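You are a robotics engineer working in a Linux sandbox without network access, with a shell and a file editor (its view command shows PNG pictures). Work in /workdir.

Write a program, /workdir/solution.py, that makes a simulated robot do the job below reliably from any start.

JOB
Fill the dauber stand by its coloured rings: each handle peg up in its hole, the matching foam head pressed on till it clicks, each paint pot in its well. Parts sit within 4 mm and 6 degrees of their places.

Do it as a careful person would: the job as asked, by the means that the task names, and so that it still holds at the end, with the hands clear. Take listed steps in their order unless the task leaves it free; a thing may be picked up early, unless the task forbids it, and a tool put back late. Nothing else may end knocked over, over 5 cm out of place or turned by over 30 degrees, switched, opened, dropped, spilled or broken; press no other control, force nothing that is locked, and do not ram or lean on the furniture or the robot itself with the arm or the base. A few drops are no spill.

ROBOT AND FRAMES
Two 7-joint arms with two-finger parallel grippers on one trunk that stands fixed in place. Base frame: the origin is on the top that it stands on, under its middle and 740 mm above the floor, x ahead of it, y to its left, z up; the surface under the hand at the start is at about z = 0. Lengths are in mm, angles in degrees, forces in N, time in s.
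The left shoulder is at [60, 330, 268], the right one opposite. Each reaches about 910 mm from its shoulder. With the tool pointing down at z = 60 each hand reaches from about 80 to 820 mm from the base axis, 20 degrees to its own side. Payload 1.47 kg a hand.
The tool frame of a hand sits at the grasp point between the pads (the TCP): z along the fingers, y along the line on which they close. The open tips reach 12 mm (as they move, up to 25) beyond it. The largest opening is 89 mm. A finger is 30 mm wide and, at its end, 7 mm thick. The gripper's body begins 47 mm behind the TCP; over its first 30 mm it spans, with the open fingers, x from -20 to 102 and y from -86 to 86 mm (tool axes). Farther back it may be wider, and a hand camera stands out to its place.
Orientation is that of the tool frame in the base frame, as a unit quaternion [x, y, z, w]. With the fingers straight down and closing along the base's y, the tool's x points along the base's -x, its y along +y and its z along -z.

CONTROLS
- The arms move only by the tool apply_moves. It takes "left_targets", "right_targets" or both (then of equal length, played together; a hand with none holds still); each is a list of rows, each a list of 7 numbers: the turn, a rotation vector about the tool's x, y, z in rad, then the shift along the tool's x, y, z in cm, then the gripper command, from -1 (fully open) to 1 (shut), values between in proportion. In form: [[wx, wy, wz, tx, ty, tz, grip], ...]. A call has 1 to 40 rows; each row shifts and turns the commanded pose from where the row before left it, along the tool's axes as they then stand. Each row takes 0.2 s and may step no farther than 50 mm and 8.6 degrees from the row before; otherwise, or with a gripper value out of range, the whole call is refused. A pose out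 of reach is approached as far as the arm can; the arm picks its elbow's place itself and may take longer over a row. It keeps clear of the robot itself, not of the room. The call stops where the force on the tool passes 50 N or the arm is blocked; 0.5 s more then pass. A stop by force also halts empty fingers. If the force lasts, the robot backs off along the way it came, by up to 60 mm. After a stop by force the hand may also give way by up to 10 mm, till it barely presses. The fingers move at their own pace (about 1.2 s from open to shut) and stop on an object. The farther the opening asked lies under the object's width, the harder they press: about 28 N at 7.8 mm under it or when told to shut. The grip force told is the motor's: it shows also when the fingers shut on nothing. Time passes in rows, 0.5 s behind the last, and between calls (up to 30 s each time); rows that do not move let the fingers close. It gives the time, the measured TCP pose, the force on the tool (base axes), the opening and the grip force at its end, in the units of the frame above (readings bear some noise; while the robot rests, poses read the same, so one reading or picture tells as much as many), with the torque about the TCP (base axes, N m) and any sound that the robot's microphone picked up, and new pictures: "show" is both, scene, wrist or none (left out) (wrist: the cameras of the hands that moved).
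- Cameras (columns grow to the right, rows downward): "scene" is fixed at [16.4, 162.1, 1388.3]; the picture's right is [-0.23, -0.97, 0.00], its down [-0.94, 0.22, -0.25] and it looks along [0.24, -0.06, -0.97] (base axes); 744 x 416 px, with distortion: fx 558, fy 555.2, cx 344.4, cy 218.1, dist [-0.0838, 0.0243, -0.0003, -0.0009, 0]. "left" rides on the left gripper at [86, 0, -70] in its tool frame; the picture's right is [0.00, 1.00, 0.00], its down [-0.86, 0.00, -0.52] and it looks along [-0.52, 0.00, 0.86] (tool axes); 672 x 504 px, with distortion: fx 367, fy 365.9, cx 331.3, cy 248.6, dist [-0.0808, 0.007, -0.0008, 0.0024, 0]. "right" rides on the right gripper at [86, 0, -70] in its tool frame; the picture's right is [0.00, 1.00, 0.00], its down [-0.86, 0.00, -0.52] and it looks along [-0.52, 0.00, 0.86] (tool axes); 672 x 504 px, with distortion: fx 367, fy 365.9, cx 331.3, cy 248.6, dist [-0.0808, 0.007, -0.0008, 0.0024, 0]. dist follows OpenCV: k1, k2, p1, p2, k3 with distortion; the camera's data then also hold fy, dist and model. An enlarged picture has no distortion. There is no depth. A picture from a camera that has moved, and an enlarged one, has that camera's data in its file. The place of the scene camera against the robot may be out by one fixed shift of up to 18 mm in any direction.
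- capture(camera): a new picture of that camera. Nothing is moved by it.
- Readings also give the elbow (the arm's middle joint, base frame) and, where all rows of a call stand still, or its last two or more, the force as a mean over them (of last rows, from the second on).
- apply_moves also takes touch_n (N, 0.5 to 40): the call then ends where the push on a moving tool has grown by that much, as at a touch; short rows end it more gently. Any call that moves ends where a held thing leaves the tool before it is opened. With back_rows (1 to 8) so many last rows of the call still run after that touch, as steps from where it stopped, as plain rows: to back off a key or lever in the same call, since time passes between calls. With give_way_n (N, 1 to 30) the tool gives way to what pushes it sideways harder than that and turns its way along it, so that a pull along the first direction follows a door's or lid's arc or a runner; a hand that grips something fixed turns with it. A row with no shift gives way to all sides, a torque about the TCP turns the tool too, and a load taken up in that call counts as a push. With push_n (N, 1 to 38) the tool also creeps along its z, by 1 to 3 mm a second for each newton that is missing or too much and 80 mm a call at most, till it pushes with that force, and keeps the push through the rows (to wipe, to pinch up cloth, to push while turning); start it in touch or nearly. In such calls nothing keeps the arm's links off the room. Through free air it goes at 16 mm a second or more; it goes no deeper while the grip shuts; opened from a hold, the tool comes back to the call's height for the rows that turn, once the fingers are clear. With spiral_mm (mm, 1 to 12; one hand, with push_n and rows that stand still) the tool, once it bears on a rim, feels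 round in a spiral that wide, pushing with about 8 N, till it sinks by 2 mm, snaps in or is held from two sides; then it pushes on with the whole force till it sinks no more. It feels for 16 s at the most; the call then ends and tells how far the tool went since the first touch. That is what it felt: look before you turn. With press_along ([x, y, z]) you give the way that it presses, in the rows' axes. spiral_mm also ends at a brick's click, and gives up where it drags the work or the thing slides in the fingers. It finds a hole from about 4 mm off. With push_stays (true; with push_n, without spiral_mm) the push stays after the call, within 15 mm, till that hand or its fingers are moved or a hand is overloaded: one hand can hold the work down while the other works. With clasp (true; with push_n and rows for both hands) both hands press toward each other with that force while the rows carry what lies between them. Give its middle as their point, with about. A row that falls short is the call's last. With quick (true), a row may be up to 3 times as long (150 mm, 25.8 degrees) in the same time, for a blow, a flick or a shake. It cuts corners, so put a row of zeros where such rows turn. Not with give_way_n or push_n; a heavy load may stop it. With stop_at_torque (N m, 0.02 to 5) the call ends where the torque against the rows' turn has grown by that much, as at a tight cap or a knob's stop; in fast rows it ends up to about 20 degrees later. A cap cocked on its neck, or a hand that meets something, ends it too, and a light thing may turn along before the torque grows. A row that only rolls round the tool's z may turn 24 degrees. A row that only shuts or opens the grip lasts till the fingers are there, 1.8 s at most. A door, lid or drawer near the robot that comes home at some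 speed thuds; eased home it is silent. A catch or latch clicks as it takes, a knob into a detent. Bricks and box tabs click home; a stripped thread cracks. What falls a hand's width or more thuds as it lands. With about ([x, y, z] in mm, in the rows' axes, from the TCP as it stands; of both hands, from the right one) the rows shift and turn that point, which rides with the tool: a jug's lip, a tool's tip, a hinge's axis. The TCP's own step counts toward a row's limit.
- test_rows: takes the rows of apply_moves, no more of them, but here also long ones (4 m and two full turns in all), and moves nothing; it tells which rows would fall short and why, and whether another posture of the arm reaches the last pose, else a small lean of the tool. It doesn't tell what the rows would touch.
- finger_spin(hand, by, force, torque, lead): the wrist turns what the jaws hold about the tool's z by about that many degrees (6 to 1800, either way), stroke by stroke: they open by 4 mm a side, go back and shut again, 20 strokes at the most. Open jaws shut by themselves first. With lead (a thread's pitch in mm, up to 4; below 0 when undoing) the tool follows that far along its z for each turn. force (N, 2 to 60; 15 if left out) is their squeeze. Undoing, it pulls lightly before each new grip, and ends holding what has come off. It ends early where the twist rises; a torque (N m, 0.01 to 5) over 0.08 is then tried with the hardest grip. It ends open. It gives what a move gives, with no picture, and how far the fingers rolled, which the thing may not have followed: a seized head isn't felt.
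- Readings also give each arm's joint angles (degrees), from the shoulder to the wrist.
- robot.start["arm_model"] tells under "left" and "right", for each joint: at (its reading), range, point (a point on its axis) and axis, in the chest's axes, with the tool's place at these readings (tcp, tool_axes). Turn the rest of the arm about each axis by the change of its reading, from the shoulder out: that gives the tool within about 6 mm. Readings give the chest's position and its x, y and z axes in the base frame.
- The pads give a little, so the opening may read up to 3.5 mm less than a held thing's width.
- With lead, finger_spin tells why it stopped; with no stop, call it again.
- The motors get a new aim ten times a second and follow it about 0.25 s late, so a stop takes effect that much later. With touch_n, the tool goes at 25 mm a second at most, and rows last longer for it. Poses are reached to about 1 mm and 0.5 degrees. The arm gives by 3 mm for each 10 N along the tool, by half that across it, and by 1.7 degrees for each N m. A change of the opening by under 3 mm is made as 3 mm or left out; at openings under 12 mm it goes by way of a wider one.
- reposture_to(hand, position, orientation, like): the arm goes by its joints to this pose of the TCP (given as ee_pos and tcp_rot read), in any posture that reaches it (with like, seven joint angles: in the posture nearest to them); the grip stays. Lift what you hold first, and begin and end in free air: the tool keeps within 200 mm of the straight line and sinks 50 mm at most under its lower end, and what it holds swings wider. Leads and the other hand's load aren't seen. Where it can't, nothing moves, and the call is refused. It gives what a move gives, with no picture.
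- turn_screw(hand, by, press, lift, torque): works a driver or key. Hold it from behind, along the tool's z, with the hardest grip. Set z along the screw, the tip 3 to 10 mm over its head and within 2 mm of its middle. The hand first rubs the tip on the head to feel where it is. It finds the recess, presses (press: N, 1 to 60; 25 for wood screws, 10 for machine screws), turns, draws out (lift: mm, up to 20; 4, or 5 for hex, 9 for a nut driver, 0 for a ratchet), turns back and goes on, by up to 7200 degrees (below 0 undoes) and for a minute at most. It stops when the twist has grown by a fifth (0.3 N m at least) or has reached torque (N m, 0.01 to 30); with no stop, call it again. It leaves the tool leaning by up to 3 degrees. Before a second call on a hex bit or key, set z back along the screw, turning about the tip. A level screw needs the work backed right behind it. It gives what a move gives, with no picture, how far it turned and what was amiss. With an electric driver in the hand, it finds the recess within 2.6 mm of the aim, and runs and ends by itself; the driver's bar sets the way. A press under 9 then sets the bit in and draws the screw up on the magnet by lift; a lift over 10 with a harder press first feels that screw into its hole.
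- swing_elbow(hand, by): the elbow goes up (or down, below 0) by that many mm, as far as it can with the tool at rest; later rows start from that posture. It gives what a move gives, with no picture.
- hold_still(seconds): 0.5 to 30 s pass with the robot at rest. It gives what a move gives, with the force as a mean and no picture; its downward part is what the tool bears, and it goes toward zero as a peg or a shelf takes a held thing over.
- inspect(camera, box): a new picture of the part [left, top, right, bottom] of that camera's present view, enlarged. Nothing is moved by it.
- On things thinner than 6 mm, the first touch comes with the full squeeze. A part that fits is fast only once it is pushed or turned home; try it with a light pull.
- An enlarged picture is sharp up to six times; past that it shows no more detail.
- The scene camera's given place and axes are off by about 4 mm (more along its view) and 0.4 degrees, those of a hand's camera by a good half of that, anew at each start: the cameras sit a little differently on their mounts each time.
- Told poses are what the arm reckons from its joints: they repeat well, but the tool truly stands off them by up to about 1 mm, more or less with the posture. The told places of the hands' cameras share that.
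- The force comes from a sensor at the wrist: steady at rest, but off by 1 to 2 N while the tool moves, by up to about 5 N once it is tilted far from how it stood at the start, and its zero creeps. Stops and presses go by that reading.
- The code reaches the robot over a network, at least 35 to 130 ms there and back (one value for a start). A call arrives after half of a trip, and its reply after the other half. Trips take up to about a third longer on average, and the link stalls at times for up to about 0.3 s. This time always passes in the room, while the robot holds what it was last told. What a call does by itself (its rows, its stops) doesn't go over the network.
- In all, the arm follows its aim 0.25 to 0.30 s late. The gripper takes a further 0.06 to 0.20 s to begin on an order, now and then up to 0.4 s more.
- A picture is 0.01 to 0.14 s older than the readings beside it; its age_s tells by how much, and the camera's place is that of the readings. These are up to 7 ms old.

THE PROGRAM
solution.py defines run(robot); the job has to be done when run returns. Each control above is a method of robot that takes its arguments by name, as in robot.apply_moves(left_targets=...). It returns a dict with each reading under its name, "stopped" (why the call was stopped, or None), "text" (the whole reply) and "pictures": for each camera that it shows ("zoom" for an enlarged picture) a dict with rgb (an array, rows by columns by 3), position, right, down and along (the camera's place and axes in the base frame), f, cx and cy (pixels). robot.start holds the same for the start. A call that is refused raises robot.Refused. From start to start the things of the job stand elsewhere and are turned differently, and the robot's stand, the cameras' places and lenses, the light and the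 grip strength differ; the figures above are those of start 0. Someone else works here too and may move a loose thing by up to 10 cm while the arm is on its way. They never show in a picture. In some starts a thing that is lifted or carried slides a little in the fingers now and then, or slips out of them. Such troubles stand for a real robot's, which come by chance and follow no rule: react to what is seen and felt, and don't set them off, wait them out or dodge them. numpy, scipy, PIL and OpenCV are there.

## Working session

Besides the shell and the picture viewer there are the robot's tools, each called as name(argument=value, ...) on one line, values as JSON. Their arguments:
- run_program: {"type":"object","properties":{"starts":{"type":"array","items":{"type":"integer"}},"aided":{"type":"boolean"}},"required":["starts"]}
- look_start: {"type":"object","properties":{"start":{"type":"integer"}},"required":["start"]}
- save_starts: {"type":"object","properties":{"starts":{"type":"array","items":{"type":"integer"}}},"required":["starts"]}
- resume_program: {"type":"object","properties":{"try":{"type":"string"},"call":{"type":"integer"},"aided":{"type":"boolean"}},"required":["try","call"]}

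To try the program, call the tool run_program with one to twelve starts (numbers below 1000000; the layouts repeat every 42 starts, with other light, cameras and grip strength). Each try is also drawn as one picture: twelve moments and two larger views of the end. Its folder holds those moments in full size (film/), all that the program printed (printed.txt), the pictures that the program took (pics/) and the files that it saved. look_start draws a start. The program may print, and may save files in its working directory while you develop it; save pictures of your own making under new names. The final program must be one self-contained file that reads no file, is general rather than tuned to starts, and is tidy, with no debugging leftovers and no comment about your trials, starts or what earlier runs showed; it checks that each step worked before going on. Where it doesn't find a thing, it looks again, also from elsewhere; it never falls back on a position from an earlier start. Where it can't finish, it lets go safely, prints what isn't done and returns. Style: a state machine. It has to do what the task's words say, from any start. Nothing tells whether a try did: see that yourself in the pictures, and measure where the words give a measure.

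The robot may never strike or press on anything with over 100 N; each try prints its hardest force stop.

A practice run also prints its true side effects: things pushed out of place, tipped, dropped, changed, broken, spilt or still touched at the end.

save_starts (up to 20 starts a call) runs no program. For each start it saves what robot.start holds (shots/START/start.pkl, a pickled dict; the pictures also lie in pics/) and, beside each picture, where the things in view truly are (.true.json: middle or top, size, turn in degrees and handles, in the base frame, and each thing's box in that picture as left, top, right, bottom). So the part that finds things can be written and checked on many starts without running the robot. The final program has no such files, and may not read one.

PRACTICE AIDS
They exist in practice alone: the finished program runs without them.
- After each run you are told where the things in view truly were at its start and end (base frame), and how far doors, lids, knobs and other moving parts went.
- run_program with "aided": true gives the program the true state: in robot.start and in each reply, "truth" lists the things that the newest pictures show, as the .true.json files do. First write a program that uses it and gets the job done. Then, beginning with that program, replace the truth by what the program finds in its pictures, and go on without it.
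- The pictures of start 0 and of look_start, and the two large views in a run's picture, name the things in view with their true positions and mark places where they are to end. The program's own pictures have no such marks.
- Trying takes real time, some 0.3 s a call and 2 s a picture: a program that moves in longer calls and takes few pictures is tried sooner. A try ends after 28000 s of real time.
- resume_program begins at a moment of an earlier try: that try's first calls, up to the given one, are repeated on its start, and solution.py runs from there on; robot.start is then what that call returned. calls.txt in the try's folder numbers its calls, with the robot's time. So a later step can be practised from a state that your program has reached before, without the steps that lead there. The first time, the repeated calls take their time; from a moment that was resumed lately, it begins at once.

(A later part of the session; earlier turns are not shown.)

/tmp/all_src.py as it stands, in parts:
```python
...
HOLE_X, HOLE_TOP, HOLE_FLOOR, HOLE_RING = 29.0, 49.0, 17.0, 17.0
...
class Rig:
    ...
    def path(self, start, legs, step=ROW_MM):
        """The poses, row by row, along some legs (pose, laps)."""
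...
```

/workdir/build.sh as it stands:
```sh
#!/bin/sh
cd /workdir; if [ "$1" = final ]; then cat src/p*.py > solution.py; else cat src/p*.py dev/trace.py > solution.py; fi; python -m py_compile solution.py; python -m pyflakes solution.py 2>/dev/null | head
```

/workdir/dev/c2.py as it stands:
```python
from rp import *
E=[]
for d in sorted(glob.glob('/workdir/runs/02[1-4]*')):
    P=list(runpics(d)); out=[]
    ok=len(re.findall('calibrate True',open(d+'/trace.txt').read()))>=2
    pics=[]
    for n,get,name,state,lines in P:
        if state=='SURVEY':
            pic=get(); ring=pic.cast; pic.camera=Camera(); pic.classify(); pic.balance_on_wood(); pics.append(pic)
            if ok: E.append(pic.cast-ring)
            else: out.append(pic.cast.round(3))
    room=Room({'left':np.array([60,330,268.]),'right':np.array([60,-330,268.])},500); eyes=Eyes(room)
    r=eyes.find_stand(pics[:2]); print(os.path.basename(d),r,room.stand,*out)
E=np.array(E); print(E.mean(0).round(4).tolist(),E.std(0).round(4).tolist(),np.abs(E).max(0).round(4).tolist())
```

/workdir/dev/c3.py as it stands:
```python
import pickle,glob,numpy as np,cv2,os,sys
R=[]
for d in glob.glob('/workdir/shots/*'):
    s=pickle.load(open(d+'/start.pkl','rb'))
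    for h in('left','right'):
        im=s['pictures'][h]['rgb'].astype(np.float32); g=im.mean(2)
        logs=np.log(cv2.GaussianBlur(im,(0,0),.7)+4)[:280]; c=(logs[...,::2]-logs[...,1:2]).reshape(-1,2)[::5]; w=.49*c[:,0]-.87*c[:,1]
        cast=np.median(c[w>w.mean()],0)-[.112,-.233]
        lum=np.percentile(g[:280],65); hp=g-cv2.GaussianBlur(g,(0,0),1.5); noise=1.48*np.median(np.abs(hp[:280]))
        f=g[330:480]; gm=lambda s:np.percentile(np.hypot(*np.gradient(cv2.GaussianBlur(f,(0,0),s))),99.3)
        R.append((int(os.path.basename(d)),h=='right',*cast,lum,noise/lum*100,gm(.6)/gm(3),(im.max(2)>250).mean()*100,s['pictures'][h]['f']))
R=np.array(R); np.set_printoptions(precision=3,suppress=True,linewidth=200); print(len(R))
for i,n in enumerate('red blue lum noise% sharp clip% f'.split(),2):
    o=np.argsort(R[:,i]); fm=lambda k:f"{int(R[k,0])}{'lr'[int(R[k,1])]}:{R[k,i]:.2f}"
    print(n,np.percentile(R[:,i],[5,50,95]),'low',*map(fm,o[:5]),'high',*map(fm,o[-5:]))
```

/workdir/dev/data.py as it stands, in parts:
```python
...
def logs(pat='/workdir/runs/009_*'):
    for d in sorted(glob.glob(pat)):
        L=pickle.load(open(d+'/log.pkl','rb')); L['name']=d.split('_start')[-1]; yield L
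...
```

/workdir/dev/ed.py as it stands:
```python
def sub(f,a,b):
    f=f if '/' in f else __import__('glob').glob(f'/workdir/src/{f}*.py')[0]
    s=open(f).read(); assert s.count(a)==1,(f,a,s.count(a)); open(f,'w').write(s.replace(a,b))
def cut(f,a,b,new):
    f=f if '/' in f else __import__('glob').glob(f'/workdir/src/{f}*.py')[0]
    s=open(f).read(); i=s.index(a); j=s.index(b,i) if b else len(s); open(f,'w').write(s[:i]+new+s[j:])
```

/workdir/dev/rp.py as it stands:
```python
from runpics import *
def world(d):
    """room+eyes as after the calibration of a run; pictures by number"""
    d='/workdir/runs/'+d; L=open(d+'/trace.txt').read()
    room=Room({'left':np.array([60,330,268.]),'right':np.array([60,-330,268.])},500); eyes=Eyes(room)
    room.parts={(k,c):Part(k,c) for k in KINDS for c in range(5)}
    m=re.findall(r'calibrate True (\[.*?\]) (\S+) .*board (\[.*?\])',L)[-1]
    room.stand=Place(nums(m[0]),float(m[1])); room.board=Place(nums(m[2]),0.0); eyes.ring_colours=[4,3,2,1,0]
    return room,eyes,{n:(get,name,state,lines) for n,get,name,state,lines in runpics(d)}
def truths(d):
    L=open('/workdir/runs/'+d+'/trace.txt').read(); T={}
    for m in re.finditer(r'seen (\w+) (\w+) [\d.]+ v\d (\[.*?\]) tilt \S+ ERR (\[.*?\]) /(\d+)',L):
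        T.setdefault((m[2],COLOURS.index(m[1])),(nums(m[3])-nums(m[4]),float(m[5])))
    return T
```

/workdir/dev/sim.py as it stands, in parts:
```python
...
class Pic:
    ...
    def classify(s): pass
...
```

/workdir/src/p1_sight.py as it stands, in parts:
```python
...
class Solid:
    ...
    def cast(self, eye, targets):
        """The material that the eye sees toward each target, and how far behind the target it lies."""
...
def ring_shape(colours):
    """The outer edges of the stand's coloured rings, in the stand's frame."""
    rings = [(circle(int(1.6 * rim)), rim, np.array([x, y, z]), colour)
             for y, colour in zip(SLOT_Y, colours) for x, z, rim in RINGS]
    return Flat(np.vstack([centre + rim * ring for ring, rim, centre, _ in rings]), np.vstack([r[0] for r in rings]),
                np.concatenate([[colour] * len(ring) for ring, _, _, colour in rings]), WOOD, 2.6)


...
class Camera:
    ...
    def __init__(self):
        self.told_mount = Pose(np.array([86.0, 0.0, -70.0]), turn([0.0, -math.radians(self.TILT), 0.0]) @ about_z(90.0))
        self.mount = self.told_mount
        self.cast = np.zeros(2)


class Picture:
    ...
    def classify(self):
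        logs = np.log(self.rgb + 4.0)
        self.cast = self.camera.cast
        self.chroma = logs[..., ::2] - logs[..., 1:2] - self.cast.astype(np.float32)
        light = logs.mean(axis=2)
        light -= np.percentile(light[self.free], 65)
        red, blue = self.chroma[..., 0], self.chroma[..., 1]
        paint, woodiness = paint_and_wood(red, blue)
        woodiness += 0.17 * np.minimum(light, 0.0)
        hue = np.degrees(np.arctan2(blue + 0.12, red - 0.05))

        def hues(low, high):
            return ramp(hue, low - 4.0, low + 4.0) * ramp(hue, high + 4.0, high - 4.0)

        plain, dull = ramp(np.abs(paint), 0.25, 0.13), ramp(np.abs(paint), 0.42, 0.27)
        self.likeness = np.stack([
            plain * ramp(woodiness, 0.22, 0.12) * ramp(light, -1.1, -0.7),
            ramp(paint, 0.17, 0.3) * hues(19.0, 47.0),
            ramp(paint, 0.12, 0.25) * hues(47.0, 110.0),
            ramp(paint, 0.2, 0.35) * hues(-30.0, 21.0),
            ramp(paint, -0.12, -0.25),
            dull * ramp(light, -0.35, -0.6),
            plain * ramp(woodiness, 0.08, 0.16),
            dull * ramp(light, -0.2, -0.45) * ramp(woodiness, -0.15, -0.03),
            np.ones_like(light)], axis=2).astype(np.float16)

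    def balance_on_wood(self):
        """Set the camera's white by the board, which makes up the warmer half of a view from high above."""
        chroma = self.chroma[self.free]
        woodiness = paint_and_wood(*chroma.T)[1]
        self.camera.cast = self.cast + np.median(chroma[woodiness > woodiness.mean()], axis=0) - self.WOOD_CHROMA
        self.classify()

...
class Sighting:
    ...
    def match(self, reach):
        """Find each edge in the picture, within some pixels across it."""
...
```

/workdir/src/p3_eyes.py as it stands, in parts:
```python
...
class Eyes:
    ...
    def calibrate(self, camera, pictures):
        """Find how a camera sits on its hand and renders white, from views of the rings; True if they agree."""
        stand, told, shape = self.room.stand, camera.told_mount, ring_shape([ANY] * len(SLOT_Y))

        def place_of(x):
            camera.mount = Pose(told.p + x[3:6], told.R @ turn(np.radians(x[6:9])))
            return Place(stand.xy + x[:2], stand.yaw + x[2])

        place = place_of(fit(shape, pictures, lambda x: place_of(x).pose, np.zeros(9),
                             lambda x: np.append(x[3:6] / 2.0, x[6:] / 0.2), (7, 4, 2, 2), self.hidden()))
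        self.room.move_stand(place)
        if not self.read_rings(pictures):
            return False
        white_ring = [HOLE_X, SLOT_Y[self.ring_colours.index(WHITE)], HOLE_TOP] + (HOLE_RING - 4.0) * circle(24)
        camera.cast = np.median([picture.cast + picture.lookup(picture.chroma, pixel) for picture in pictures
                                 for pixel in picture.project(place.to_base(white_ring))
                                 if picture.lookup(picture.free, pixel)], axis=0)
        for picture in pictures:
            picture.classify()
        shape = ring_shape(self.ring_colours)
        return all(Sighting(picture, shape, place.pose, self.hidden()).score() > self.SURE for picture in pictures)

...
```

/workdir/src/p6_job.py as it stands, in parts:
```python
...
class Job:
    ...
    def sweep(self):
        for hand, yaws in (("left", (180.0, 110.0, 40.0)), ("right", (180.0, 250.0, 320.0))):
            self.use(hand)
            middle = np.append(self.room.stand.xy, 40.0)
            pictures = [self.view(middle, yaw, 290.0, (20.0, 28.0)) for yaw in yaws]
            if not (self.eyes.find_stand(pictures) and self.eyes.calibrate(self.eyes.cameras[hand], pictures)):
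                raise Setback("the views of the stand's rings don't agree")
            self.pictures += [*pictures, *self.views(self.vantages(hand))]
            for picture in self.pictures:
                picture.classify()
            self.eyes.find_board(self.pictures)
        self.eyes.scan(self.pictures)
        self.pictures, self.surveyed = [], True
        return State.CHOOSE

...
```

save_starts(starts=[1040,1041,1042,1043,1044,1045,1046,1047,1048,1049,1050,1051,1052,1053,1054,1055,1056,1057,1058,1059])

```text
shots/1040: start.pkl, pics/000_scene.true.json, pics/000_right.true.json, pics/000_left.true.json
shots/1041: start.pkl, pics/000_scene.true.json, pics/000_right.true.json, pics/000_left.true.json
shots/1042: start.pkl, pics/000_scene.true.json, pics/000_right.true.json, pics/000_left.true.json
shots/1043: start.pkl, pics/000_scene.true.json, pics/000_right.true.json, pics/000_left.true.json
shots/1044: start.pkl, pics/000_scene.true.json, pics/000_right.true.json, pics/000_left.true.json
shots/1045: start.pkl, pics/000_scene.true.json, pics/000_right.true.json, pics/000_left.true.json
shots/1046: start.pkl, pics/000_scene.true.json, pics/000_right.true.json, pics/000_left.true.json
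shots/1047: start.pkl, pics/000_scene.true.json, pics/000_right.true.json, pics/000_left.true.json
shots/1048: start.pkl, pics/000_scene.true.json, pics/000_right.true.json, pics/000_left.true.json
shots/1049: start.pkl, pics/000_scene.true.json, pics/000_right.true.json, pics/000_left.true.json
shots/1050: start.pkl, pics/000_scene.true.json, pics/000_right.true.json, pics/000_left.true.json
shots/1051: start.pkl, pics/000_scene.true.json, pics/000_right.true.json, pics/000_left.true.json
shots/1052: start.pkl, pics/000_scene.true.json, pics/000_right.true.json, pics/000_left.true.json
shots/1053: start.pkl, pics/000_scene.true.json, pics/000_right.true.json, pics/000_left.true.json
shots/1054: start.pkl, pics/000_scene.true.json, pics/000_right.true.json, pics/000_left.true.json
shots/1055: start.pkl, pics/000_scene.true.json, pics/000_right.true.json, pics/000_left.true.json
shots/1056: start.pkl, pics/000_scene.true.json, pics/000_right.true.json, pics/000_left.true.json
shots/1057: start.pkl, pics/000_scene.true.json, pics/000_right.true.json, pics/000_left.true.json
shots/1058: start.pkl, pics/000_scene.true.json, pics/000_right.true.json, pics/000_left.true.json
shots/1059: start.pkl, pics/000_scene.true.json, pics/000_right.true.json, pics/000_left.true.json
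```

```bash
cd /workdir/dev; sed -i 's/02\[1-4\]\*/02[134]*/' c2.py; python c2.py; python c3.py
```

```text
021_start43 True Place(xy=array([319.38, 180.31]), yaw=np.float64(-0.1601557045178285))
021_start48 True Place(xy=array([315.58, -23.77]), yaw=np.float64(0.1721824104371283))
021_start52 True Place(xy=array([319.45, -15.32]), yaw=np.float64(0.1681811321352842))
021_start55 True Place(xy=array([319.32, -68.86]), yaw=np.float64(0.07110094063364605))
021_start59 True Place(xy=array([ 317.95, -119.55]), yaw=np.float64(-0.272793641089131))
021_start64 True Place(xy=array([320.05, -21.51]), yaw=np.float64(0.16736440444501016))
023_start100 True Place(xy=array([270.85, -68.26]), yaw=np.float64(-0.012189089121350069))
023_start103 True Place(xy=array([319.97, -21.45]), yaw=np.float64(-0.2082342491918277))
023_start112 True Place(xy=array([317.5, -18.4]), yaw=np.float64(0.16863451527468132))
023_start114 True Place(xy=array([320.46, -68.74]), yaw=np.float64(0.17824512829211447))
023_start117 True Place(xy=array([ 319.48, -120.02]), yaw=np.float64(0.17576815827463435))
023_start96 True Place(xy=array([317.4 , -18.32]), yaw=np.float64(0.021390155225068843))
024_start112 True Place(xy=array([317.53, -18.35]), yaw=np.float64(0.14421208085945203))
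024_start133 True Place(xy=array([318.47, -21.46]), yaw=np.float64(0.11441967550869417)) [ 0.07 -0.09] [-0.06  0.  ] [ 0.07 -0.09] [-0.06  0.  ] [ 0.06 -0.08] [-0.06  0.  ] [ 0.07 -0.08] [-0.06 -0.  ] [ 0.07 -0.09] [-0.06  0.  ]
024_start152 True Place(xy=array([319.99, -20.47]), yaw=np.float64(0.10151526940865543))
024_start160 True Place(xy=array([320.01, -18.  ]), yaw=np.float64(-0.03930563503197884))
024_start162 True Place(xy=array([318.34, -69.31]), yaw=np.float64(0.12828797982402676))
024_start165 True Place(xy=array([320.05, -19.99]), yaw=np.float64(-0.01366703049213765))
[0.0003, 0.0009] [0.006, 0.006] [0.0121, 0.0194]
240
red [0.005 0.053 0.106] low 1009l:-0.05 1059r:-0.03 15r:-0.03 37r:-0.02 1014l:-0.02 high 1027r:0.12 1033r:0.12 53l:0.14 1035r:0.17 1041l:0.22
blue [-0.169 -0.118 -0.063] low 1041l:-0.23 25l:-0.19 53l:-0.19 1027r:-0.18 39l:-0.17 high 1022l:-0.03 14l:-0.01 37r:0.00 1l:0.05 1009l:0.09
lum [111.633 132.667 159.667] low 35r:67.00 30l:97.33 1026l:98.00 37l:104.00 1035l:106.00 high 1054l:180.67 28r:184.00 1007l:186.00 18r:186.33 1025r:192.00
noise% [0.572 1.031 1.791] low 1025r:0.34 1008r:0.44 55r:0.49 50l:0.51 49r:0.51 high 1022l:1.91 6l:1.92 1039l:1.95 37l:1.97 35r:1.98
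sharp [2.093 2.498 2.864] low 1027l:1.93 1039l:1.94 1059l:1.98 59l:1.98 7l:2.01 high 20r:2.96 30r:2.99 58r:3.02 1051l:3.05 1r:3.12
clip% [0.    0.    0.005] low 3l:0.00 3r:0.00 1039l:0.00 1039r:0.00 56l:0.00 high 1031r:0.43 28r:0.72 32r:1.27 18r:3.77 1007l:3.83
f [367. 367. 367.] low 3l:367.00 3r:367.00 1039l:367.00 1039r:367.00 56l:367.00 high 28r:367.00 1014l:367.00 1014r:367.00 34l:367.00 34r:367.00
```

```bash
cd /workdir; ./build.sh; cd dev; python - <<'EOF'
import cv2,numpy as np
T=[]
for n,h in ((35,'right'),(18,'right'),(1007,'left'),(1009,'left'),(1041,'left'),(1039,'left')):
    im=cv2.imread(f'/workdir/shots/{n}/pics/000_{h}.png'); cv2.putText(im,str(n),(5,25),0,.8,(0,0,255),2); T.append(im)
cv2.imwrite('/tmp/m.png',np.vstack([np.hstack(T[:3]),np.hstack(T[3:])]))
EOF
```

```text
(no output)
```

View /tmp/m.png

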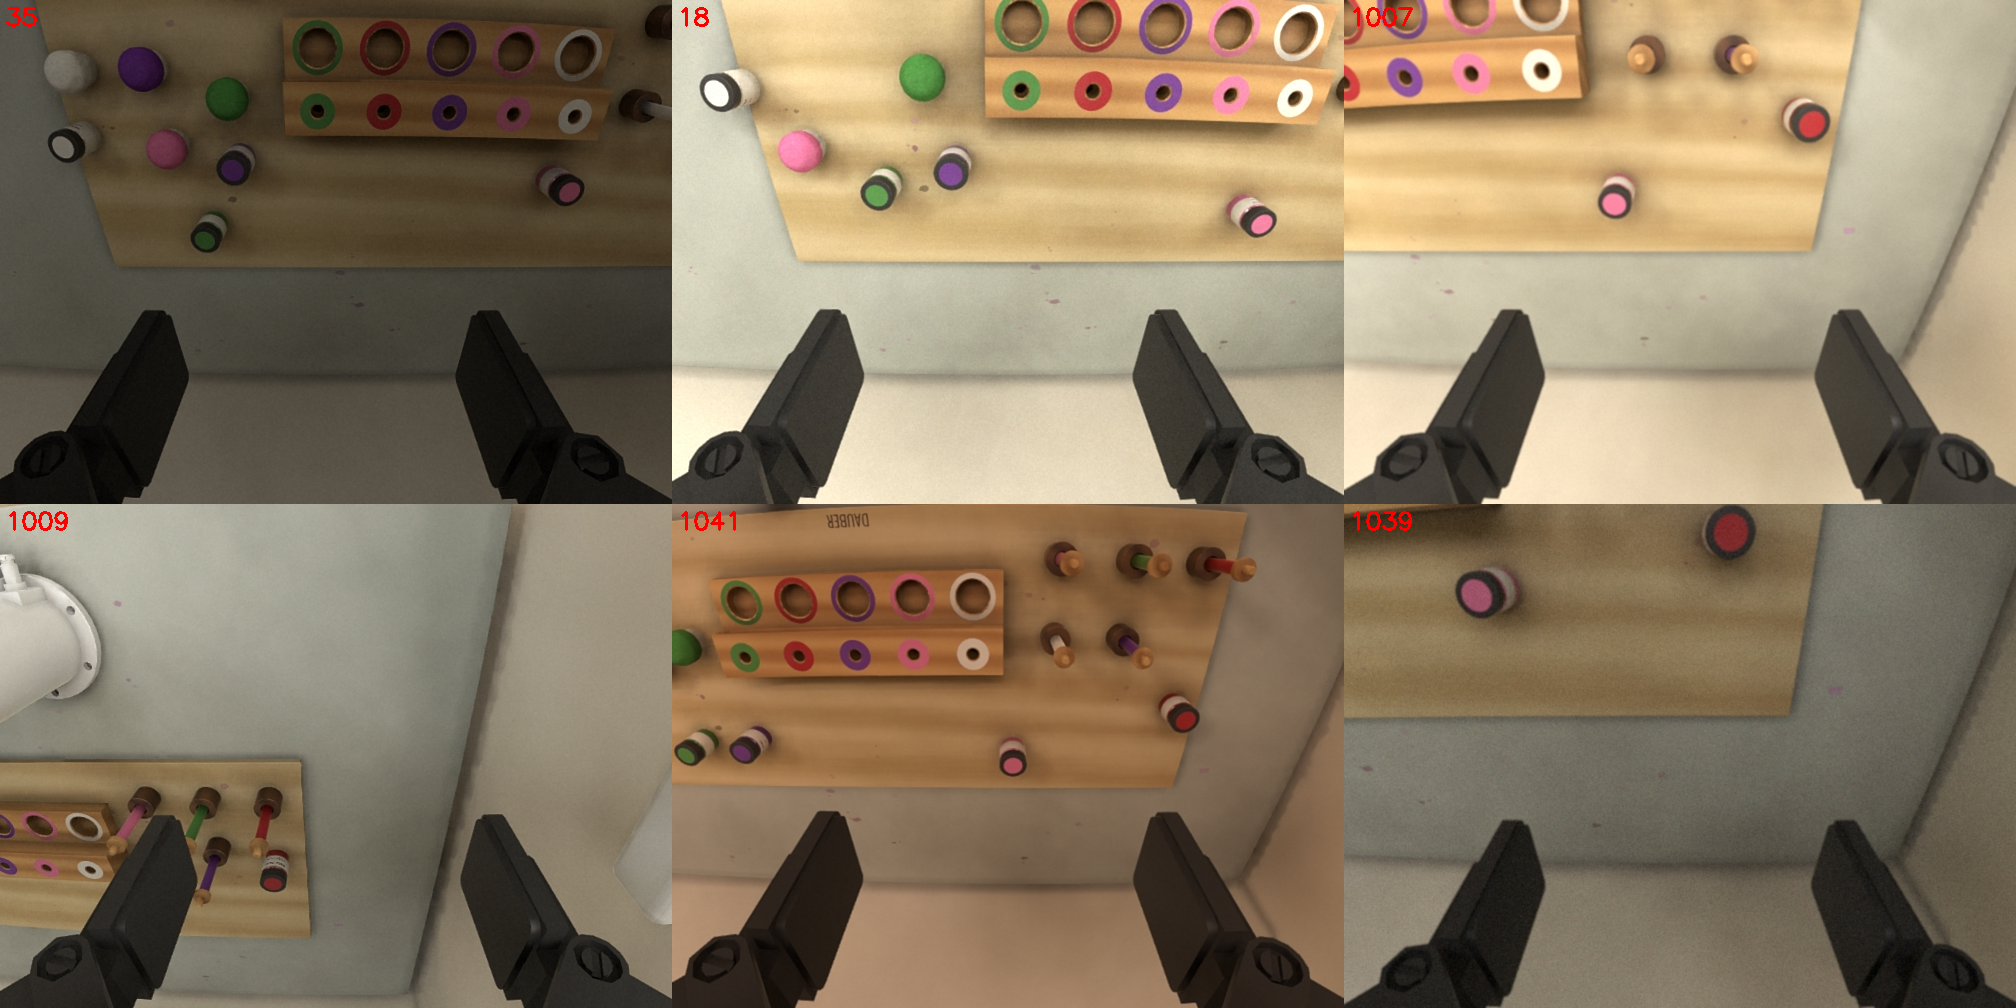

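```bash
cd /workdir; cat > /tmp/e1.py <<'EOF'
from ed import *
cut('p3_eyes','''        white_ring = [HOLE_X''','''        shape = ring_shape(self.ring_colours)
        return all(''','')
sub('p3_eyes','''"""Find how a camera sits on its hand and renders white, from views of the rings; True if they agree."""''','''"""Find how a camera sits on its hand, from views of the rings; True if they agree."""''')
sub('p6_job','''            for picture in self.pictures:
                picture.classify()
''','')
sub('p1_sight','''        self.cast = self.camera.cast
        self.chroma = logs[..., ::2] - logs[..., 1:2] - self.cast.astype(np.float32)
''','''        self.chroma = logs[..., ::2] - logs[..., 1:2] - self.camera.cast
''')
sub('p1_sight','''self.cast = np.zeros(2)''','''self.cast = np.zeros(2, np.float32)''')
sub('p1_sight','''self.camera.cast = self.cast + np.median(''','''self.camera.cast += np.median(''')
EOF
PYTHONPATH=dev python /tmp/e1.py; ./build.sh; grep -n "\.cast\b" src/*.py dev/fake*.py dev/sim.py | cut -c1-160; sed -n '/def calibrate/,/# -- loose/p' src/p3_eyes.py; cd dev; OMP_NUM_THREADS=1 python sim.py 35 18 2>&1 | tail | cut -c1-200
```

```text
src/p1_sight.py:82:        (one, one_depth), (two, two_depth) = (self.cast(eye, points + side * across) for side in (-0.02, 0.02))
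src/p1_sight.py:85:        inner, outer = (self.cast(eye, points + side * across)[0] for side in (-margin, margin))
src/p1_sight.py:89:        materials = self.cast(eye, patches)[0]
src/p1_sight.py:144:        self.cast = np.zeros(2, np.float32)
src/p1_sight.py:214:        self.chroma = logs[..., ::2] - logs[..., 1:2] - self.camera.cast
src/p1_sight.py:241:        self.camera.cast += np.median(chroma[woodiness > woodiness.mean()], axis=0) - self.WOOD_CHROMA
    def calibrate(self, camera, pictures):
        """Find how a camera sits on its hand, from views of the rings; True if they agree."""
        stand, told, shape = self.room.stand, camera.told_mount, ring_shape([ANY] * len(SLOT_Y))

        def place_of(x):
            camera.mount = Pose(told.p + x[3:6], told.R @ turn(np.radians(x[6:9])))
            return Place(stand.xy + x[:2], stand.yaw + x[2])

        place = place_of(fit(shape, pictures, lambda x: place_of(x).pose, np.zeros(9),
                             lambda x: np.append(x[3:6] / 2.0, x[6:] / 0.2), (7, 4, 2, 2), self.hidden()))
        self.room.move_stand(place)
        if not self.read_rings(pictures):
            return False
        shape = ring_shape(self.ring_colours)
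        return all(Sighting(picture, shape, place.pose, self.hidden()).score() > self.SURE for picture in pictures)

    # -- loose parts
  File "/tmp/sol_19271.py", line 1692, in run
    state = self.step(state)
  File "/tmp/sol_19271.py", line 1696, in step
    return getattr(self, state.name.lower())()
           ~~~~~~~~~~~~~~~~~~~~~~~~~~~~~~~~~^^
  File "/tmp/sol_19271.py", line 1769, in survey
    self.pictures[-1].balance_on_wood()
    ^^^^^^^^^^^^^^^^^^^^^^^^^^^^^^^^^
AttributeError: 'Pic' object has no attribute 'balance_on_wood'
```

```bash
cd /workdir/dev; grep -n "class Pic" -A6 *.py | cut -c1-200
```

```text
sim.py:42:class Pic:
sim.py-43-    def __init__(s,tool): s.tool=tool
sim.py-44-    def cover(s,*a): pass
sim.py-45-    def classify(s): pass
sim.py-46-def make(n,seed=0,tweak=None):
sim.py-47-    f=Fake(n); job=Job(f); f.job=job; rig,room,eyes=job.rig,job.room,job.eyes; th=f.th; rng=np.random.default_rng(seed+n)
sim.py-48-    if tweak: tweak(th,rng)
```

```bash
cd /workdir/dev; sed -i 's/    def classify(s): pass/    def balance_on_wood(s): pass/' sim.py; OMP_NUM_THREADS=1 python sim.py 35 18 2>&1 | tail | cut -c1-200
```

```text
35 t 381 rep 3 cpu 24 l12 l0 l0 l12 l12 r0 r18 r0 r12 r0 r24 r24 r24 l24 l24
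18 t 402 rep 4 cpu 32 l12 l0 l0 l12 l12 r0 r12 r24 r0 l24 l24 r24 r24 r24 r24
```

run_program(starts=[133,35,18,1007,1041,1039])

```text
start 133: the program ran to its end; ended at 585 s after 371 calls; force stops 0; side effects: none; picture: runs/028_start133/film.png
truly, at the start (base frame, mm): white dauber handle middle [337.0, 198.0, 57.0], turned -90.0 degrees; white paint pot middle [337.0, -390.0, 32.0], turned -90.0 degrees; pink dauber handle middle [255.0, 198.0, 57.0], turned -90.0 degrees; pink paint pot middle [471.0, 171.0, 32.0], turned 15.0 degrees; purple dauber handle middle [337.0, 274.0, 57.0], turned -90.0 degrees; purple paint pot middle [414.0, -157.0, 32.0], turned 170.0 degrees; red dauber handle middle [255.0, 350.0, 57.0], turned -90.0 degrees; red paint pot middle [361.0, 377.0, 32.0], turned 34.0 degrees; green dauber handle middle [255.0, 274.0, 57.0], turned -90.0 degrees; green paint pot middle [454.0, -290.0, 32.0], turned -114.0 degrees; white foam head middle [232.0, -419.0, 30.0], turned -163.0 degrees; pink foam head middle [337.0, -314.0, 30.0], turned -90.0 degrees; purple foam head middle [91.0, -188.0, 21.0], turned -23.0 degrees; red foam head middle [176.0, -169.0, 20.0], turned -91.0 degrees; green foam head middle [337.0, -238.0, 30.0], turned -90.0 degrees; dauber stand middle [318.0, -20.0, 29.0], turned -90.0 degrees
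truly, at the end (base frame, mm): white paint pot middle [292.0, 108.0, 38.0], turned 0.0 degrees; pink dauber handle middle [347.0, 44.0, 65.0], turned -180.0 degrees; pink paint pot middle [292.0, 44.0, 38.0], turned -61.0 degrees; purple dauber handle middle [347.0, -20.0, 65.0], turned -180.0 degrees; purple paint pot middle [292.0, -20.0, 38.0], turned -40.0 degrees; red dauber handle middle [347.0, -84.0, 65.0], turned 121.0 degrees; red paint pot middle [292.0, -84.0, 38.0], turned -42.0 degrees; green paint pot middle [292.0, -148.0, 38.0], turned -53.0 degrees; white foam head middle [347.0, 108.0, 124.0], turned 1.0 degrees; pink foam head middle [347.0, 44.0, 124.0], turned 15.0 degrees; purple foam head middle [347.0, -20.0, 124.0], turned 82.0 degrees; red foam head middle [347.0, -84.0, 124.0], turned -113.0 degrees; green foam head middle [347.0, -148.0, 124.0], turned -75.0 degrees; lilac t-shirt middle [165.0, -736.0, 32.0], its own corners (two of the hem, then the upper outer ends) [[119.0, -733.0, 2.0], [165.0, -750.0, 1.0], [214.0, -814.0, 1.0], [155.0, -629.0, 4.0]], the middle of its top edge [216.0, -710.0, 2.0], 21% lying open
The stand is filled.

start 35: the program ran to its end; ended at 536 s after 352 calls; force stops 0; side effects: none; picture: runs/028_start35/film.png
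truly, at the start (base frame, mm): white dauber handle middle [337.0, 198.0, 57.0], turned -90.0 degrees; white paint pot middle [376.0, -412.0, 32.0], turned -78.0 degrees; pink dauber handle middle [255.0, 198.0, 57.0], turned -90.0 degrees; pink paint pot middle [426.0, 125.0, 32.0], turned -150.0 degrees; purple dauber handle middle [337.0, 274.0, 57.0], turned -90.0 degrees; purple paint pot middle [404.0, -236.0, 32.0], turned 145.0 degrees; red dauber handle middle [255.0, 350.0, 57.0], turned -90.0 degrees; red paint pot middle [386.0, 317.0, 32.0], turned 22.0 degrees; green dauber handle middle [255.0, 274.0, 57.0], turned -90.0 degrees; green paint pot middle [487.0, -279.0, 32.0], turned 1.0 degrees; white foam head middle [306.0, -397.0, 30.0], turned 96.0 degrees; pink foam head middle [387.0, -310.0, 30.0], turned -108.0 degrees; purple foam head middle [307.0, -320.0, 30.0], turned 104.0 degrees; red foam head middle [216.0, -214.0, 30.0], turned 43.0 degrees; green foam head middle [337.0, -238.0, 30.0], turned -90.0 degrees; dauber stand middle [318.0, -20.0, 29.0], turned -90.0 degrees
truly, at the end (base frame, mm): white paint pot middle [292.0, 108.0, 38.0], turned 11.0 degrees; pink dauber handle middle [347.0, 44.0, 65.0], turned -75.0 degrees; pink paint pot middle [292.0, 45.0, 38.0], turned 90.0 degrees; purple dauber handle middle [347.0, -20.0, 65.0], turned -120.0 degrees; purple paint pot middle [292.0, -19.0, 38.0], turned -80.0 degrees; red dauber handle middle [347.0, -84.0, 65.0], turned 136.0 degrees; red paint pot middle [292.0, -84.0, 38.0], turned -39.0 degrees; green dauber handle middle [347.0, -148.0, 65.0], turned 135.0 degrees; green paint pot middle [292.0, -148.0, 38.0], turned 30.0 degrees; white foam head middle [347.0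, 108.0, 124.0], turned 129.0 degrees; pink foam head middle [347.0, 44.0, 124.0], turned -33.0 degrees; purple foam head middle [347.0, -20.0, 124.0], turned 177.0 degrees; red foam head middle [347.0, -84.0, 124.0], turned 118.0 degrees; green foam head middle [347.0, -148.0, 124.0], turned -90.0 degrees; lilac t-shirt middle [165.0, -736.0, 32.0], its own corners (two of the hem, then the upper outer ends) [[119.0, -733.0, 2.0], [165.0, -750.0, 1.0], [214.0, -814.0, 1.0], [155.0, -629.0, 4.0]], the middle of its top edge [216.0, -710.0, 2.0], 21% lying open
the white head is not where it was seen
The stand is filled.

start 18: the program ran to its end; ended at 599 s after 386 calls; force stops 0; side effects: none; picture: runs/028_start18/film.png
truly, at the start (base frame, mm): white dauber handle middle [337.0, 298.0, 57.0], turned -90.0 degrees; white paint pot middle [341.0, -328.0, 32.0], turned 100.0 degrees; pink dauber handle middle [255.0, 298.0, 57.0], turned -90.0 degrees; pink paint pot middle [477.0, 217.0, 32.0], turned -122.0 degrees; purple dauber handle middle [337.0, 374.0, 57.0], turned -90.0 degrees; purple paint pot middle [423.0, -115.0, 32.0], turned -5.0 degrees; red dauber handle middle [255.0, 450.0, 57.0], turned -90.0 degrees; red paint pot middle [398.0, 411.0, 32.0], turned -14.0 degrees; green dauber handle middle [255.0, 374.0, 57.0], turned -90.0 degrees; green paint pot middle [445.0, -192.0, 32.0], turned 60.0 degrees; white foam head middle [78.0, -221.0, 21.0], turned 118.0 degrees; pink foam head middle [404.0, -272.0, 30.0], turned -110.0 degrees; purple foam head middle [212.0, -229.0, 30.0], turned -172.0 degrees; red foam head middle [220.0, -137.0, 30.0], turned -150.0 degrees; green foam head middle [337.0, -138.0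, 30.0], turned -90.0 degrees; dauber stand middle [318.0, 80.0, 29.0], turned -90.0 degrees
truly, at the end (base frame, mm): white dauber handle middle [347.0, 208.0, 65.0], turned -90.0 degrees; white paint pot middle [292.0, 208.0, 38.0], turned 175.0 degrees; pink dauber handle middle [347.0, 144.0, 65.0], turned -150.0 degrees; pink paint pot middle [292.0, 145.0, 38.0], turned -47.0 degrees; purple dauber handle middle [347.0, 80.0, 65.0], turned -120.0 degrees; purple paint pot middle [292.0, 80.0, 38.0], turned -171.0 degrees; red dauber handle middle [347.0, 16.0, 65.0], turned -135.0 degrees; red paint pot middle [292.0, 16.0, 38.0], turned -104.0 degrees; green dauber handle middle [347.0, -48.0, 65.0], turned 121.0 degrees; green paint pot middle [292.0, -47.0, 38.0], turned 135.0 degrees; white foam head middle [347.0, 208.0, 124.0], turned 134.0 degrees; pink foam head middle [347.0, 144.0, 124.0], turned -66.0 degrees; purple foam head middle [347.0, 80.0, 124.0], turned -97.0 degrees; red foam head middle [347.0, 16.0, 124.0], turned -90.0 degrees; green foam head middle [347.0, -48.0, 124.0], turned -75.0 degrees; lilac t-shirt middle [165.0, -636.0, 32.0], its own corners (two of the hem, then the upper outer ends) [[119.0, -633.0, 2.0], [164.0, -650.0, 1.0], [214.0, -714.0, 1.0], [155.0, -529.0, 4.0]], the middle of its top edge [216.0, -610.0, 2.0], 21% lying open
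the green head is no longer in its place
The stand is filled.

start 1007: the program ran to its end; ended at 575 s after 374 calls; force stops 0; side effects: none; picture: runs/028_start1007/film.png
truly, at the start (base frame, mm): white dauber handle middle [337.0, 198.0, 57.0], turned -90.0 degrees; white paint pot middle [351.0, -402.0, 32.0], turned -104.0 degrees; pink dauber handle middle [255.0, 198.0, 57.0], turned -90.0 degrees; pink paint pot middle [471.0, 162.0, 32.0], turned 110.0 degrees; purple dauber handle middle [337.0, 274.0, 57.0], turned -90.0 degrees; purple paint pot middle [473.0, -232.0, 32.0], turned 175.0 degrees; red dauber handle middle [255.0, 350.0, 57.0], turned -90.0 degrees; red paint pot middle [392.0, 346.0, 32.0], turned -152.0 degrees; green dauber handle middle [255.0, 274.0, 57.0], turned -90.0 degrees; green paint pot middle [480.0, -307.0, 32.0], turned -80.0 degrees; white foam head middle [238.0, -421.0, 30.0], turned 42.0 degrees; pink foam head middle [337.0, -314.0, 30.0], turned -90.0 degrees; purple foam head middle [227.0, -319.0, 30.0], turned -154.0 degrees; red foam head middle [259.0, -255.0, 30.0], turned 84.0 degrees; green foam head middle [337.0, -238.0, 30.0], turned -90.0 degrees; dauber stand middle [318.0, -20.0, 29.0], turned -90.0 degrees
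truly, at the end (base frame, mm): white dauber handle middle [347.0, 108.0, 65.0], turned -105.0 degrees; white paint pot middle [292.0, 108.0, 38.0], turned 1.0 degrees; pink dauber handle middle [347.0, 44.0, 65.0], turned -165.0 degrees; pink paint pot middle [292.0, 44.0, 38.0], turned 50.0 degrees; purple dauber handle middle [347.0, -20.0, 65.0], turned -105.0 degrees; purple paint pot middle [292.0, -20.0, 38.0], turned -95.0 degrees; red dauber handle middle [347.0, -84.0, 65.0], turned 136.0 degrees; red paint pot middle [293.0, -84.0, 38.0], turned 133.0 degrees; green dauber handle middle [347.0, -148.0, 65.0], turned 120.0 degrees; green paint pot middle [292.0, -147.0, 38.0], turned -36.0 degrees; white foam head middle [347.0, 108.0, 124.0], turned -168.0 degrees; pink foam head middle [347.0, 44.0, 124.0], turned -45.0 degrees; purple foam head middle [347.0, -20.0, 124.0], turned -64.0 degrees; red foam head middle [347.0, -84.0, 124.0], turned 144.0 degrees; green foam head middle [347.0, -148.0, 124.0], turned -75.0 degrees; lilac t-shirt middle [165.0, -736.0, 32.0], its own corners (two of the hem, then the upper outer ends) [[119.0, -733.0, 2.0], [165.0, -750.0, 1.0], [214.0, -814.0, 1.0], [155.0, -629.0, 4.0]], the middle of its top edge [216.0, -710.0, 2.0], 21% lying open
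grasp: the fingers missed the green pot
the green pot is not where it was seen
The stand is filled.

start 1041: the program ran to its end; ended at 561 s after 372 calls; force stops 0; side effects: none; picture: runs/028_start1041/film.png
truly, at the start (base frame, mm): white dauber handle middle [337.0, 98.0, 57.0], turned -90.0 degrees; white paint pot middle [353.0, -496.0, 32.0], turned 138.0 degrees; pink dauber handle middle [255.0, 98.0, 57.0], turned -90.0 degrees; pink paint pot middle [486.0, 53.0, 32.0], turned 50.0 degrees; purple dauber handle middle [337.0, 174.0, 57.0], turned -90.0 degrees; purple paint pot middle [469.0, -294.0, 32.0], turned 159.0 degrees; red dauber handle middle [255.0, 250.0, 57.0], turned -90.0 degrees; red paint pot middle [422.0, 255.0, 32.0], turned 82.0 degrees; green dauber handle middle [255.0, 174.0, 57.0], turned -90.0 degrees; green paint pot middle [473.0, -377.0, 32.0], turned 35.0 degrees; white foam head middle [286.0, -521.0, 30.0], turned -146.0 degrees; pink foam head middle [359.0, -398.0, 30.0], turned 116.0 degrees; purple foam head middle [292.0, -414.0, 30.0], turned 97.0 degrees; red foam head middle [177.0, -189.0, 21.0], turned -145.0 degrees; green foam head middle [337.0, -338.0, 30.0], turned -90.0 degrees; dauber stand middle [318.0, -120.0, 29.0], turned -90.0 degrees
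truly, at the end (base frame, mm): white dauber handle middle [347.0, 8.0, 65.0], turned -90.0 degrees; white paint pot middle [292.0, 9.0, 38.0], turned -117.0 degrees; pink dauber handle middle [347.0, -56.0, 65.0], turned -105.0 degrees; pink paint pot middle [293.0, -56.0, 38.0], turned 64.0 degrees; purple dauber handle middle [347.0, -120.0, 65.0], turned -74.0 degrees; purple paint pot middle [292.0, -120.0, 38.0], turned -141.0 degrees; red dauber handle middle [347.0, -184.0, 65.0], turned -75.0 degrees; red paint pot middle [292.0, -183.0, 38.0], turned 8.0 degrees; green dauber handle middle [347.0, -248.0, 65.0], turned -23.0 degrees; green paint pot middle [293.0, -248.0, 38.0], turned 95.0 degrees; white foam head middle [347.0, 8.0, 124.0], turned -26.0 degrees; pink foam head middle [347.0, -56.0, 124.0], turned -164.0 degrees; purple foam head middle [347.0, -120.0, 124.0], turned 157.0 degrees; red foam head middle [347.0, -184.0, 124.0], turned -115.0 degrees; green foam head middle [347.0, -248.0, 124.0], turned -90.0 degrees; lilac t-shirt middle [165.0, -836.0, 32.0], its own corners (two of the hem, then the upper outer ends) [[119.0, -833.0, 2.0], [165.0, -850.0, 1.0], [214.0, -914.0, 1.0], [155.0, -729.0, 4.0]], the middle of its top edge [216.0, -810.0, 2.0], 21% lying open
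a view is left out: no way for the left hand
The stand is filled.

start 1039: the program ran to its end; ended at 569 s after 355 calls; force stops 0; side effects: none; picture: runs/028_start1039/film.png
truly, at the start (base frame, mm): white dauber handle middle [287.0, 248.0, 57.0], turned -90.0 degrees; white paint pot middle [278.0, -376.0, 32.0], turned 153.0 degrees; pink dauber handle middle [205.0, 248.0, 57.0], turned -90.0 degrees; pink paint pot middle [382.0, 176.0, 32.0], turned -33.0 degrees; purple dauber handle middle [287.0, 324.0, 57.0], turned -90.0 degrees; purple paint pot middle [369.0, -188.0, 32.0], turned -90.0 degrees; red dauber handle middle [205.0, 400.0, 57.0], turned -90.0 degrees; red paint pot middle [343.0, 363.0, 32.0], turned -21.0 degrees; green dauber handle middle [205.0, 324.0, 57.0], turned -90.0 degrees; green paint pot middle [379.0, -281.0, 32.0], turned 106.0 degrees; white foam head middle [196.0, -377.0, 30.0], turned -39.0 degrees; pink foam head middle [287.0, -264.0, 30.0], turned -90.0 degrees; purple foam head middle [13.0, -206.0, 21.0], turned 140.0 degrees; red foam head middle [184.0, -232.0, 30.0], turned -142.0 degrees; green foam head middle [287.0, -188.0, 30.0], turned -90.0 degrees; dauber stand middle [268.0, 30.0, 29.0], turned -90.0 degrees
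truly, at the end (base frame, mm): white paint pot middle [242.0, 158.0, 38.0], turned -72.0 degrees; pink dauber handle middle [297.0, 94.0, 65.0], turned -60.0 degrees; pink paint pot middle [242.0, 95.0, 38.0], turned 115.0 degrees; purple dauber handle middle [297.0, 30.0, 65.0], turned -104.0 degrees; purple paint pot middle [242.0, 30.0, 38.0], turned 180.0 degrees; red dauber handle middle [297.0, -34.0, 65.0], turned -119.0 degrees; red paint pot middle [242.0, -34.0, 38.0], turned -116.0 degrees; green dauber handle middle [297.0, -98.0, 65.0], turned -61.0 degrees; green paint pot middle [242.0, -98.0, 38.0], turned -179.0 degrees; white foam head middle [297.0, 158.0, 124.0], turned -84.0 degrees; pink foam head middle [297.0, 94.0, 124.0], turned 30.0 degrees; purple foam head middle [297.0, 30.0, 124.0], turned 155.0 degrees; red foam head middle [297.0, -34.0, 124.0], turned -112.0 degrees; green foam head middle [297.0, -98.0, 124.0], turned -75.0 degrees; lilac t-shirt middle [115.0, -686.0, 32.0], its own corners (two of the hem, then the upper outer ends) [[69.0, -683.0, 2.0], [115.0, -700.0, 1.0], [164.0, -764.0, 1.0], [105.0, -579.0, 4.0]], the middle of its top edge [166.0, -660.0, 2.0], 21% lying open
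The stand is filled.
```

```bash
cd /workdir; cat > dev/sm.py <<'EOF'
"""margins of some runs"""
import sys,glob,re,os
for a in sys.argv[1:]:
  for d in sorted(glob.glob(f'/workdir/runs/{a}*')):
    if not os.path.exists(d+'/trace.txt'): continue
    L=open(d+'/trace.txt').read().splitlines(); st=nm=''; low=[]; touches=0; first=True; seen=0
    for l in L:
        if l[:1].isupper():
            if st=='INSERT' and touches>1: low.append(f'{nm} {touches} tries')
            w=l.split(); st,nm=w[0],' '.join(w[1:3]); touches=0
        if "'touch_n'" in l: touches+=1
        m=re.match(r'\s+seen (\w+ \w+) ([\d.]+) v(\d)',l)
        if m and st=='SWEEP':
            seen+=float(m[2])>0
            if float(m[2])+.09*(int(m[3])>1)<.66: low.append(f'sweep {m[1]} {m[2]} v{m[3]}')
        m=re.match(r'\s+examine \w+ ([\d.]+)',l)
        if m and float(m[1])<.58: low.append(f'examine {nm} {m[1]}')
        m=re.match(r'\s+in_hand ([\d.]+)',l)
        if m and float(m[1])<.45: low.append(f'in_hand {nm} {m[1]}')
        m=re.match(r'\s+at_home (\w+ \w+) ([\d.]+) share ([\d.]+)',l)
        if m and st=='RELEASE' and (float(m[2])<.45 or float(m[3])<.5): low.append(f'release {m[1]} {m[2]}/{m[3]}')
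        if 'track_stand False' in l: low.append('track '+nm)
        if st=='SEARCH' and l.startswith('SEARCH'): low.append('search '+nm)
    print(os.path.basename(d),'seen',seen,L[-1][:30],'|','; '.join(low))
EOF
python dev/sm.py 023 024 028; n=$(grep -n "^INSPECT" runs/028_start18/trace.txt | head -1 | cut -d: -f1); sed -n "$n,$((n+48))p" runs/028_start18/trace.txt | grep -v "pot\|handle" | cut -c1-150
```

```text
023_start100 seen 15 END 561.4 cpu 61.789372481 | in_hand purple handle 0.41; release purple handle 0.44/0.67; green pot 2 tries
023_start103 seen 15 END 588.5 cpu 81.018369324 | in_hand pink handle 0.43; in_hand purple handle 0.33; release purple handle 0.42/0.68; examine white head 0.57
023_start112 seen 15 END 880.1 cpu 167.348293637 | sweep white head 0.57 v2; in_hand purple handle 0.41; examine green head 0.00; examine white head 0.53; examine white head 0.00; search white head; examine white head 0.00; search white head; examine white head 0.00; search white head; examine white head 0.00; search white head; examine white head 0.50; examine white head 0.00; search white head; red pot 2 tries
023_start114 seen 15 END 617.1 cpu 67.043998673 | in_hand pink handle 0.43; red pot 3 tries
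023_start117 seen 15 END 553.1 cpu 50.70267793 | in_hand pink handle 0.44; green pot 3 tries
023_start96 seen 15 END 511.8 cpu 49.809071326 | in_hand white handle 0.44; in_hand purple handle 0.30; release purple handle 0.40/0.67
024_start112 seen 15 END 693.7 cpu 123.234420687 | in_hand purple handle 0.38
024_start133 seen 0 END 154.8 cpu 20.989781341 | 
024_start152 seen 15 END 622.4 cpu 136.462615675 | sweep white head 0.62 v1; in_hand purple handle 0.35
024_start160 seen 15 END 776.9 cpu 121.925201498 | in_hand purple handle 0.36; search red handle; in_hand red handle 0.32; in_hand pink head 0.00; in_hand pink head 0.00; in_hand pink head 0.00; in_hand pink head 0.00; examine white head 0.54; examine white head 0.48; examine pink pot 0.00
024_start162 seen 15 END 609.2 cpu 97.458486738 | sweep red pot 0.54 v3; in_hand pink handle 0.32; release purple handle 0.44/0.67
024_start165 seen 15 END 642.0 cpu 110.465307593 | in_hand pink handle 0.44; in_hand purple handle 0.38; release purple handle 0.43/0.67; in_hand white head 0.38
028_start1007 seen 15 END 575.2 cpu 82.009858451 | in_hand purple handle 0.36; release purple handle 0.41/0.67; pink pot 3 tries; examine green pot 0.00; search green pot
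028_start1039 seen 15 END 568.7 cpu 102.178717412 | in_hand white handle 0.40; in_hand purple handle 0.44; pink pot 3 tries
028_start1041 seen 15 END 561.3 cpu 74.690032535 | in_hand purple handle 0.33; release purple handle 0.44/0.67; green pot 3 tries; red pot 3 tries
028_start133 seen 15 END 585.1 cpu 83.93870209 | 
028_start18 seen 15 END 599.3 cpu 92.360959788 | in_hand purple handle 0.36; examine white head 0.54; pink pot 3 tries; green pot 4 tries; search green head
028_start35 seen 15 END 536.0 cpu 80.022022436 | examine white head 0.00
INSPECT  t 572.4
    pic 60 right tcp [235.6, 77.0, 252.3] w 88.7 yaw 0 lean 4 track 0.3 0.44
    pic 61 right tcp [357.9, 153.3, 251.8] w 88.7 yaw -120 lean 4 track 0.4 0.33
    track_stand True [318.98, 79.4] -0.09
    at_home white head 0.00 share 0.52 [347.7 207.5 124.2] tilt 0.0
    at_home white head 0.76 share 1.00 [347.2 207.4 124.3] tilt 0.2
    at_home pink head 0.88 share 1.00 [348.1 143.2 124.3] tilt 0.0
    at_home pink head 0.73 share 1.00 [347.6 143.  124.3] tilt 0.1
    at_home purple head 0.95 share 1.00 [348.   79.  124.2] tilt 0.2
    at_home purple head 0.85 share 1.00 [347.5  78.8 124.3] tilt 0.3
    at_home red head 0.94 share 1.00 [347.8  14.8 124.1] tilt 0.1
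    at_home red head 0.94 share 0.89 [347.3  14.4 124.2] tilt 0.1
    at_home green head 0.00 share 0.65 [347.7 -48.6 124.2] tilt 0.0
    at_home green head 0.96 share 0.58 [346.9 -49.4 124.3] tilt 0.0
  >> the green head is no longer in its place
CHOOSE  t 579.6
SEARCH green head t 579.6
    pic 62 right tcp [350.0, -23.3, 188.2] w 88.7 yaw -105 lean -9 track 1.5 0.09
    at_home green head 0.93 share 1.00 [347.2 -48.  124.1] tilt 0.3
CHOOSE green head t 583.9
INSPECT  t 583.9
    pic 63 right tcp [236.5, 77.0, 251.5] w 88.7 yaw -0 lean 4 track 0.8 0.26
    pic 64 right tcp [358.3, 152.7, 252.4] w 88.7 yaw -120 lean 4 track 0.4 0.26
    track_stand True [318.88, 79.84] -0.08
```

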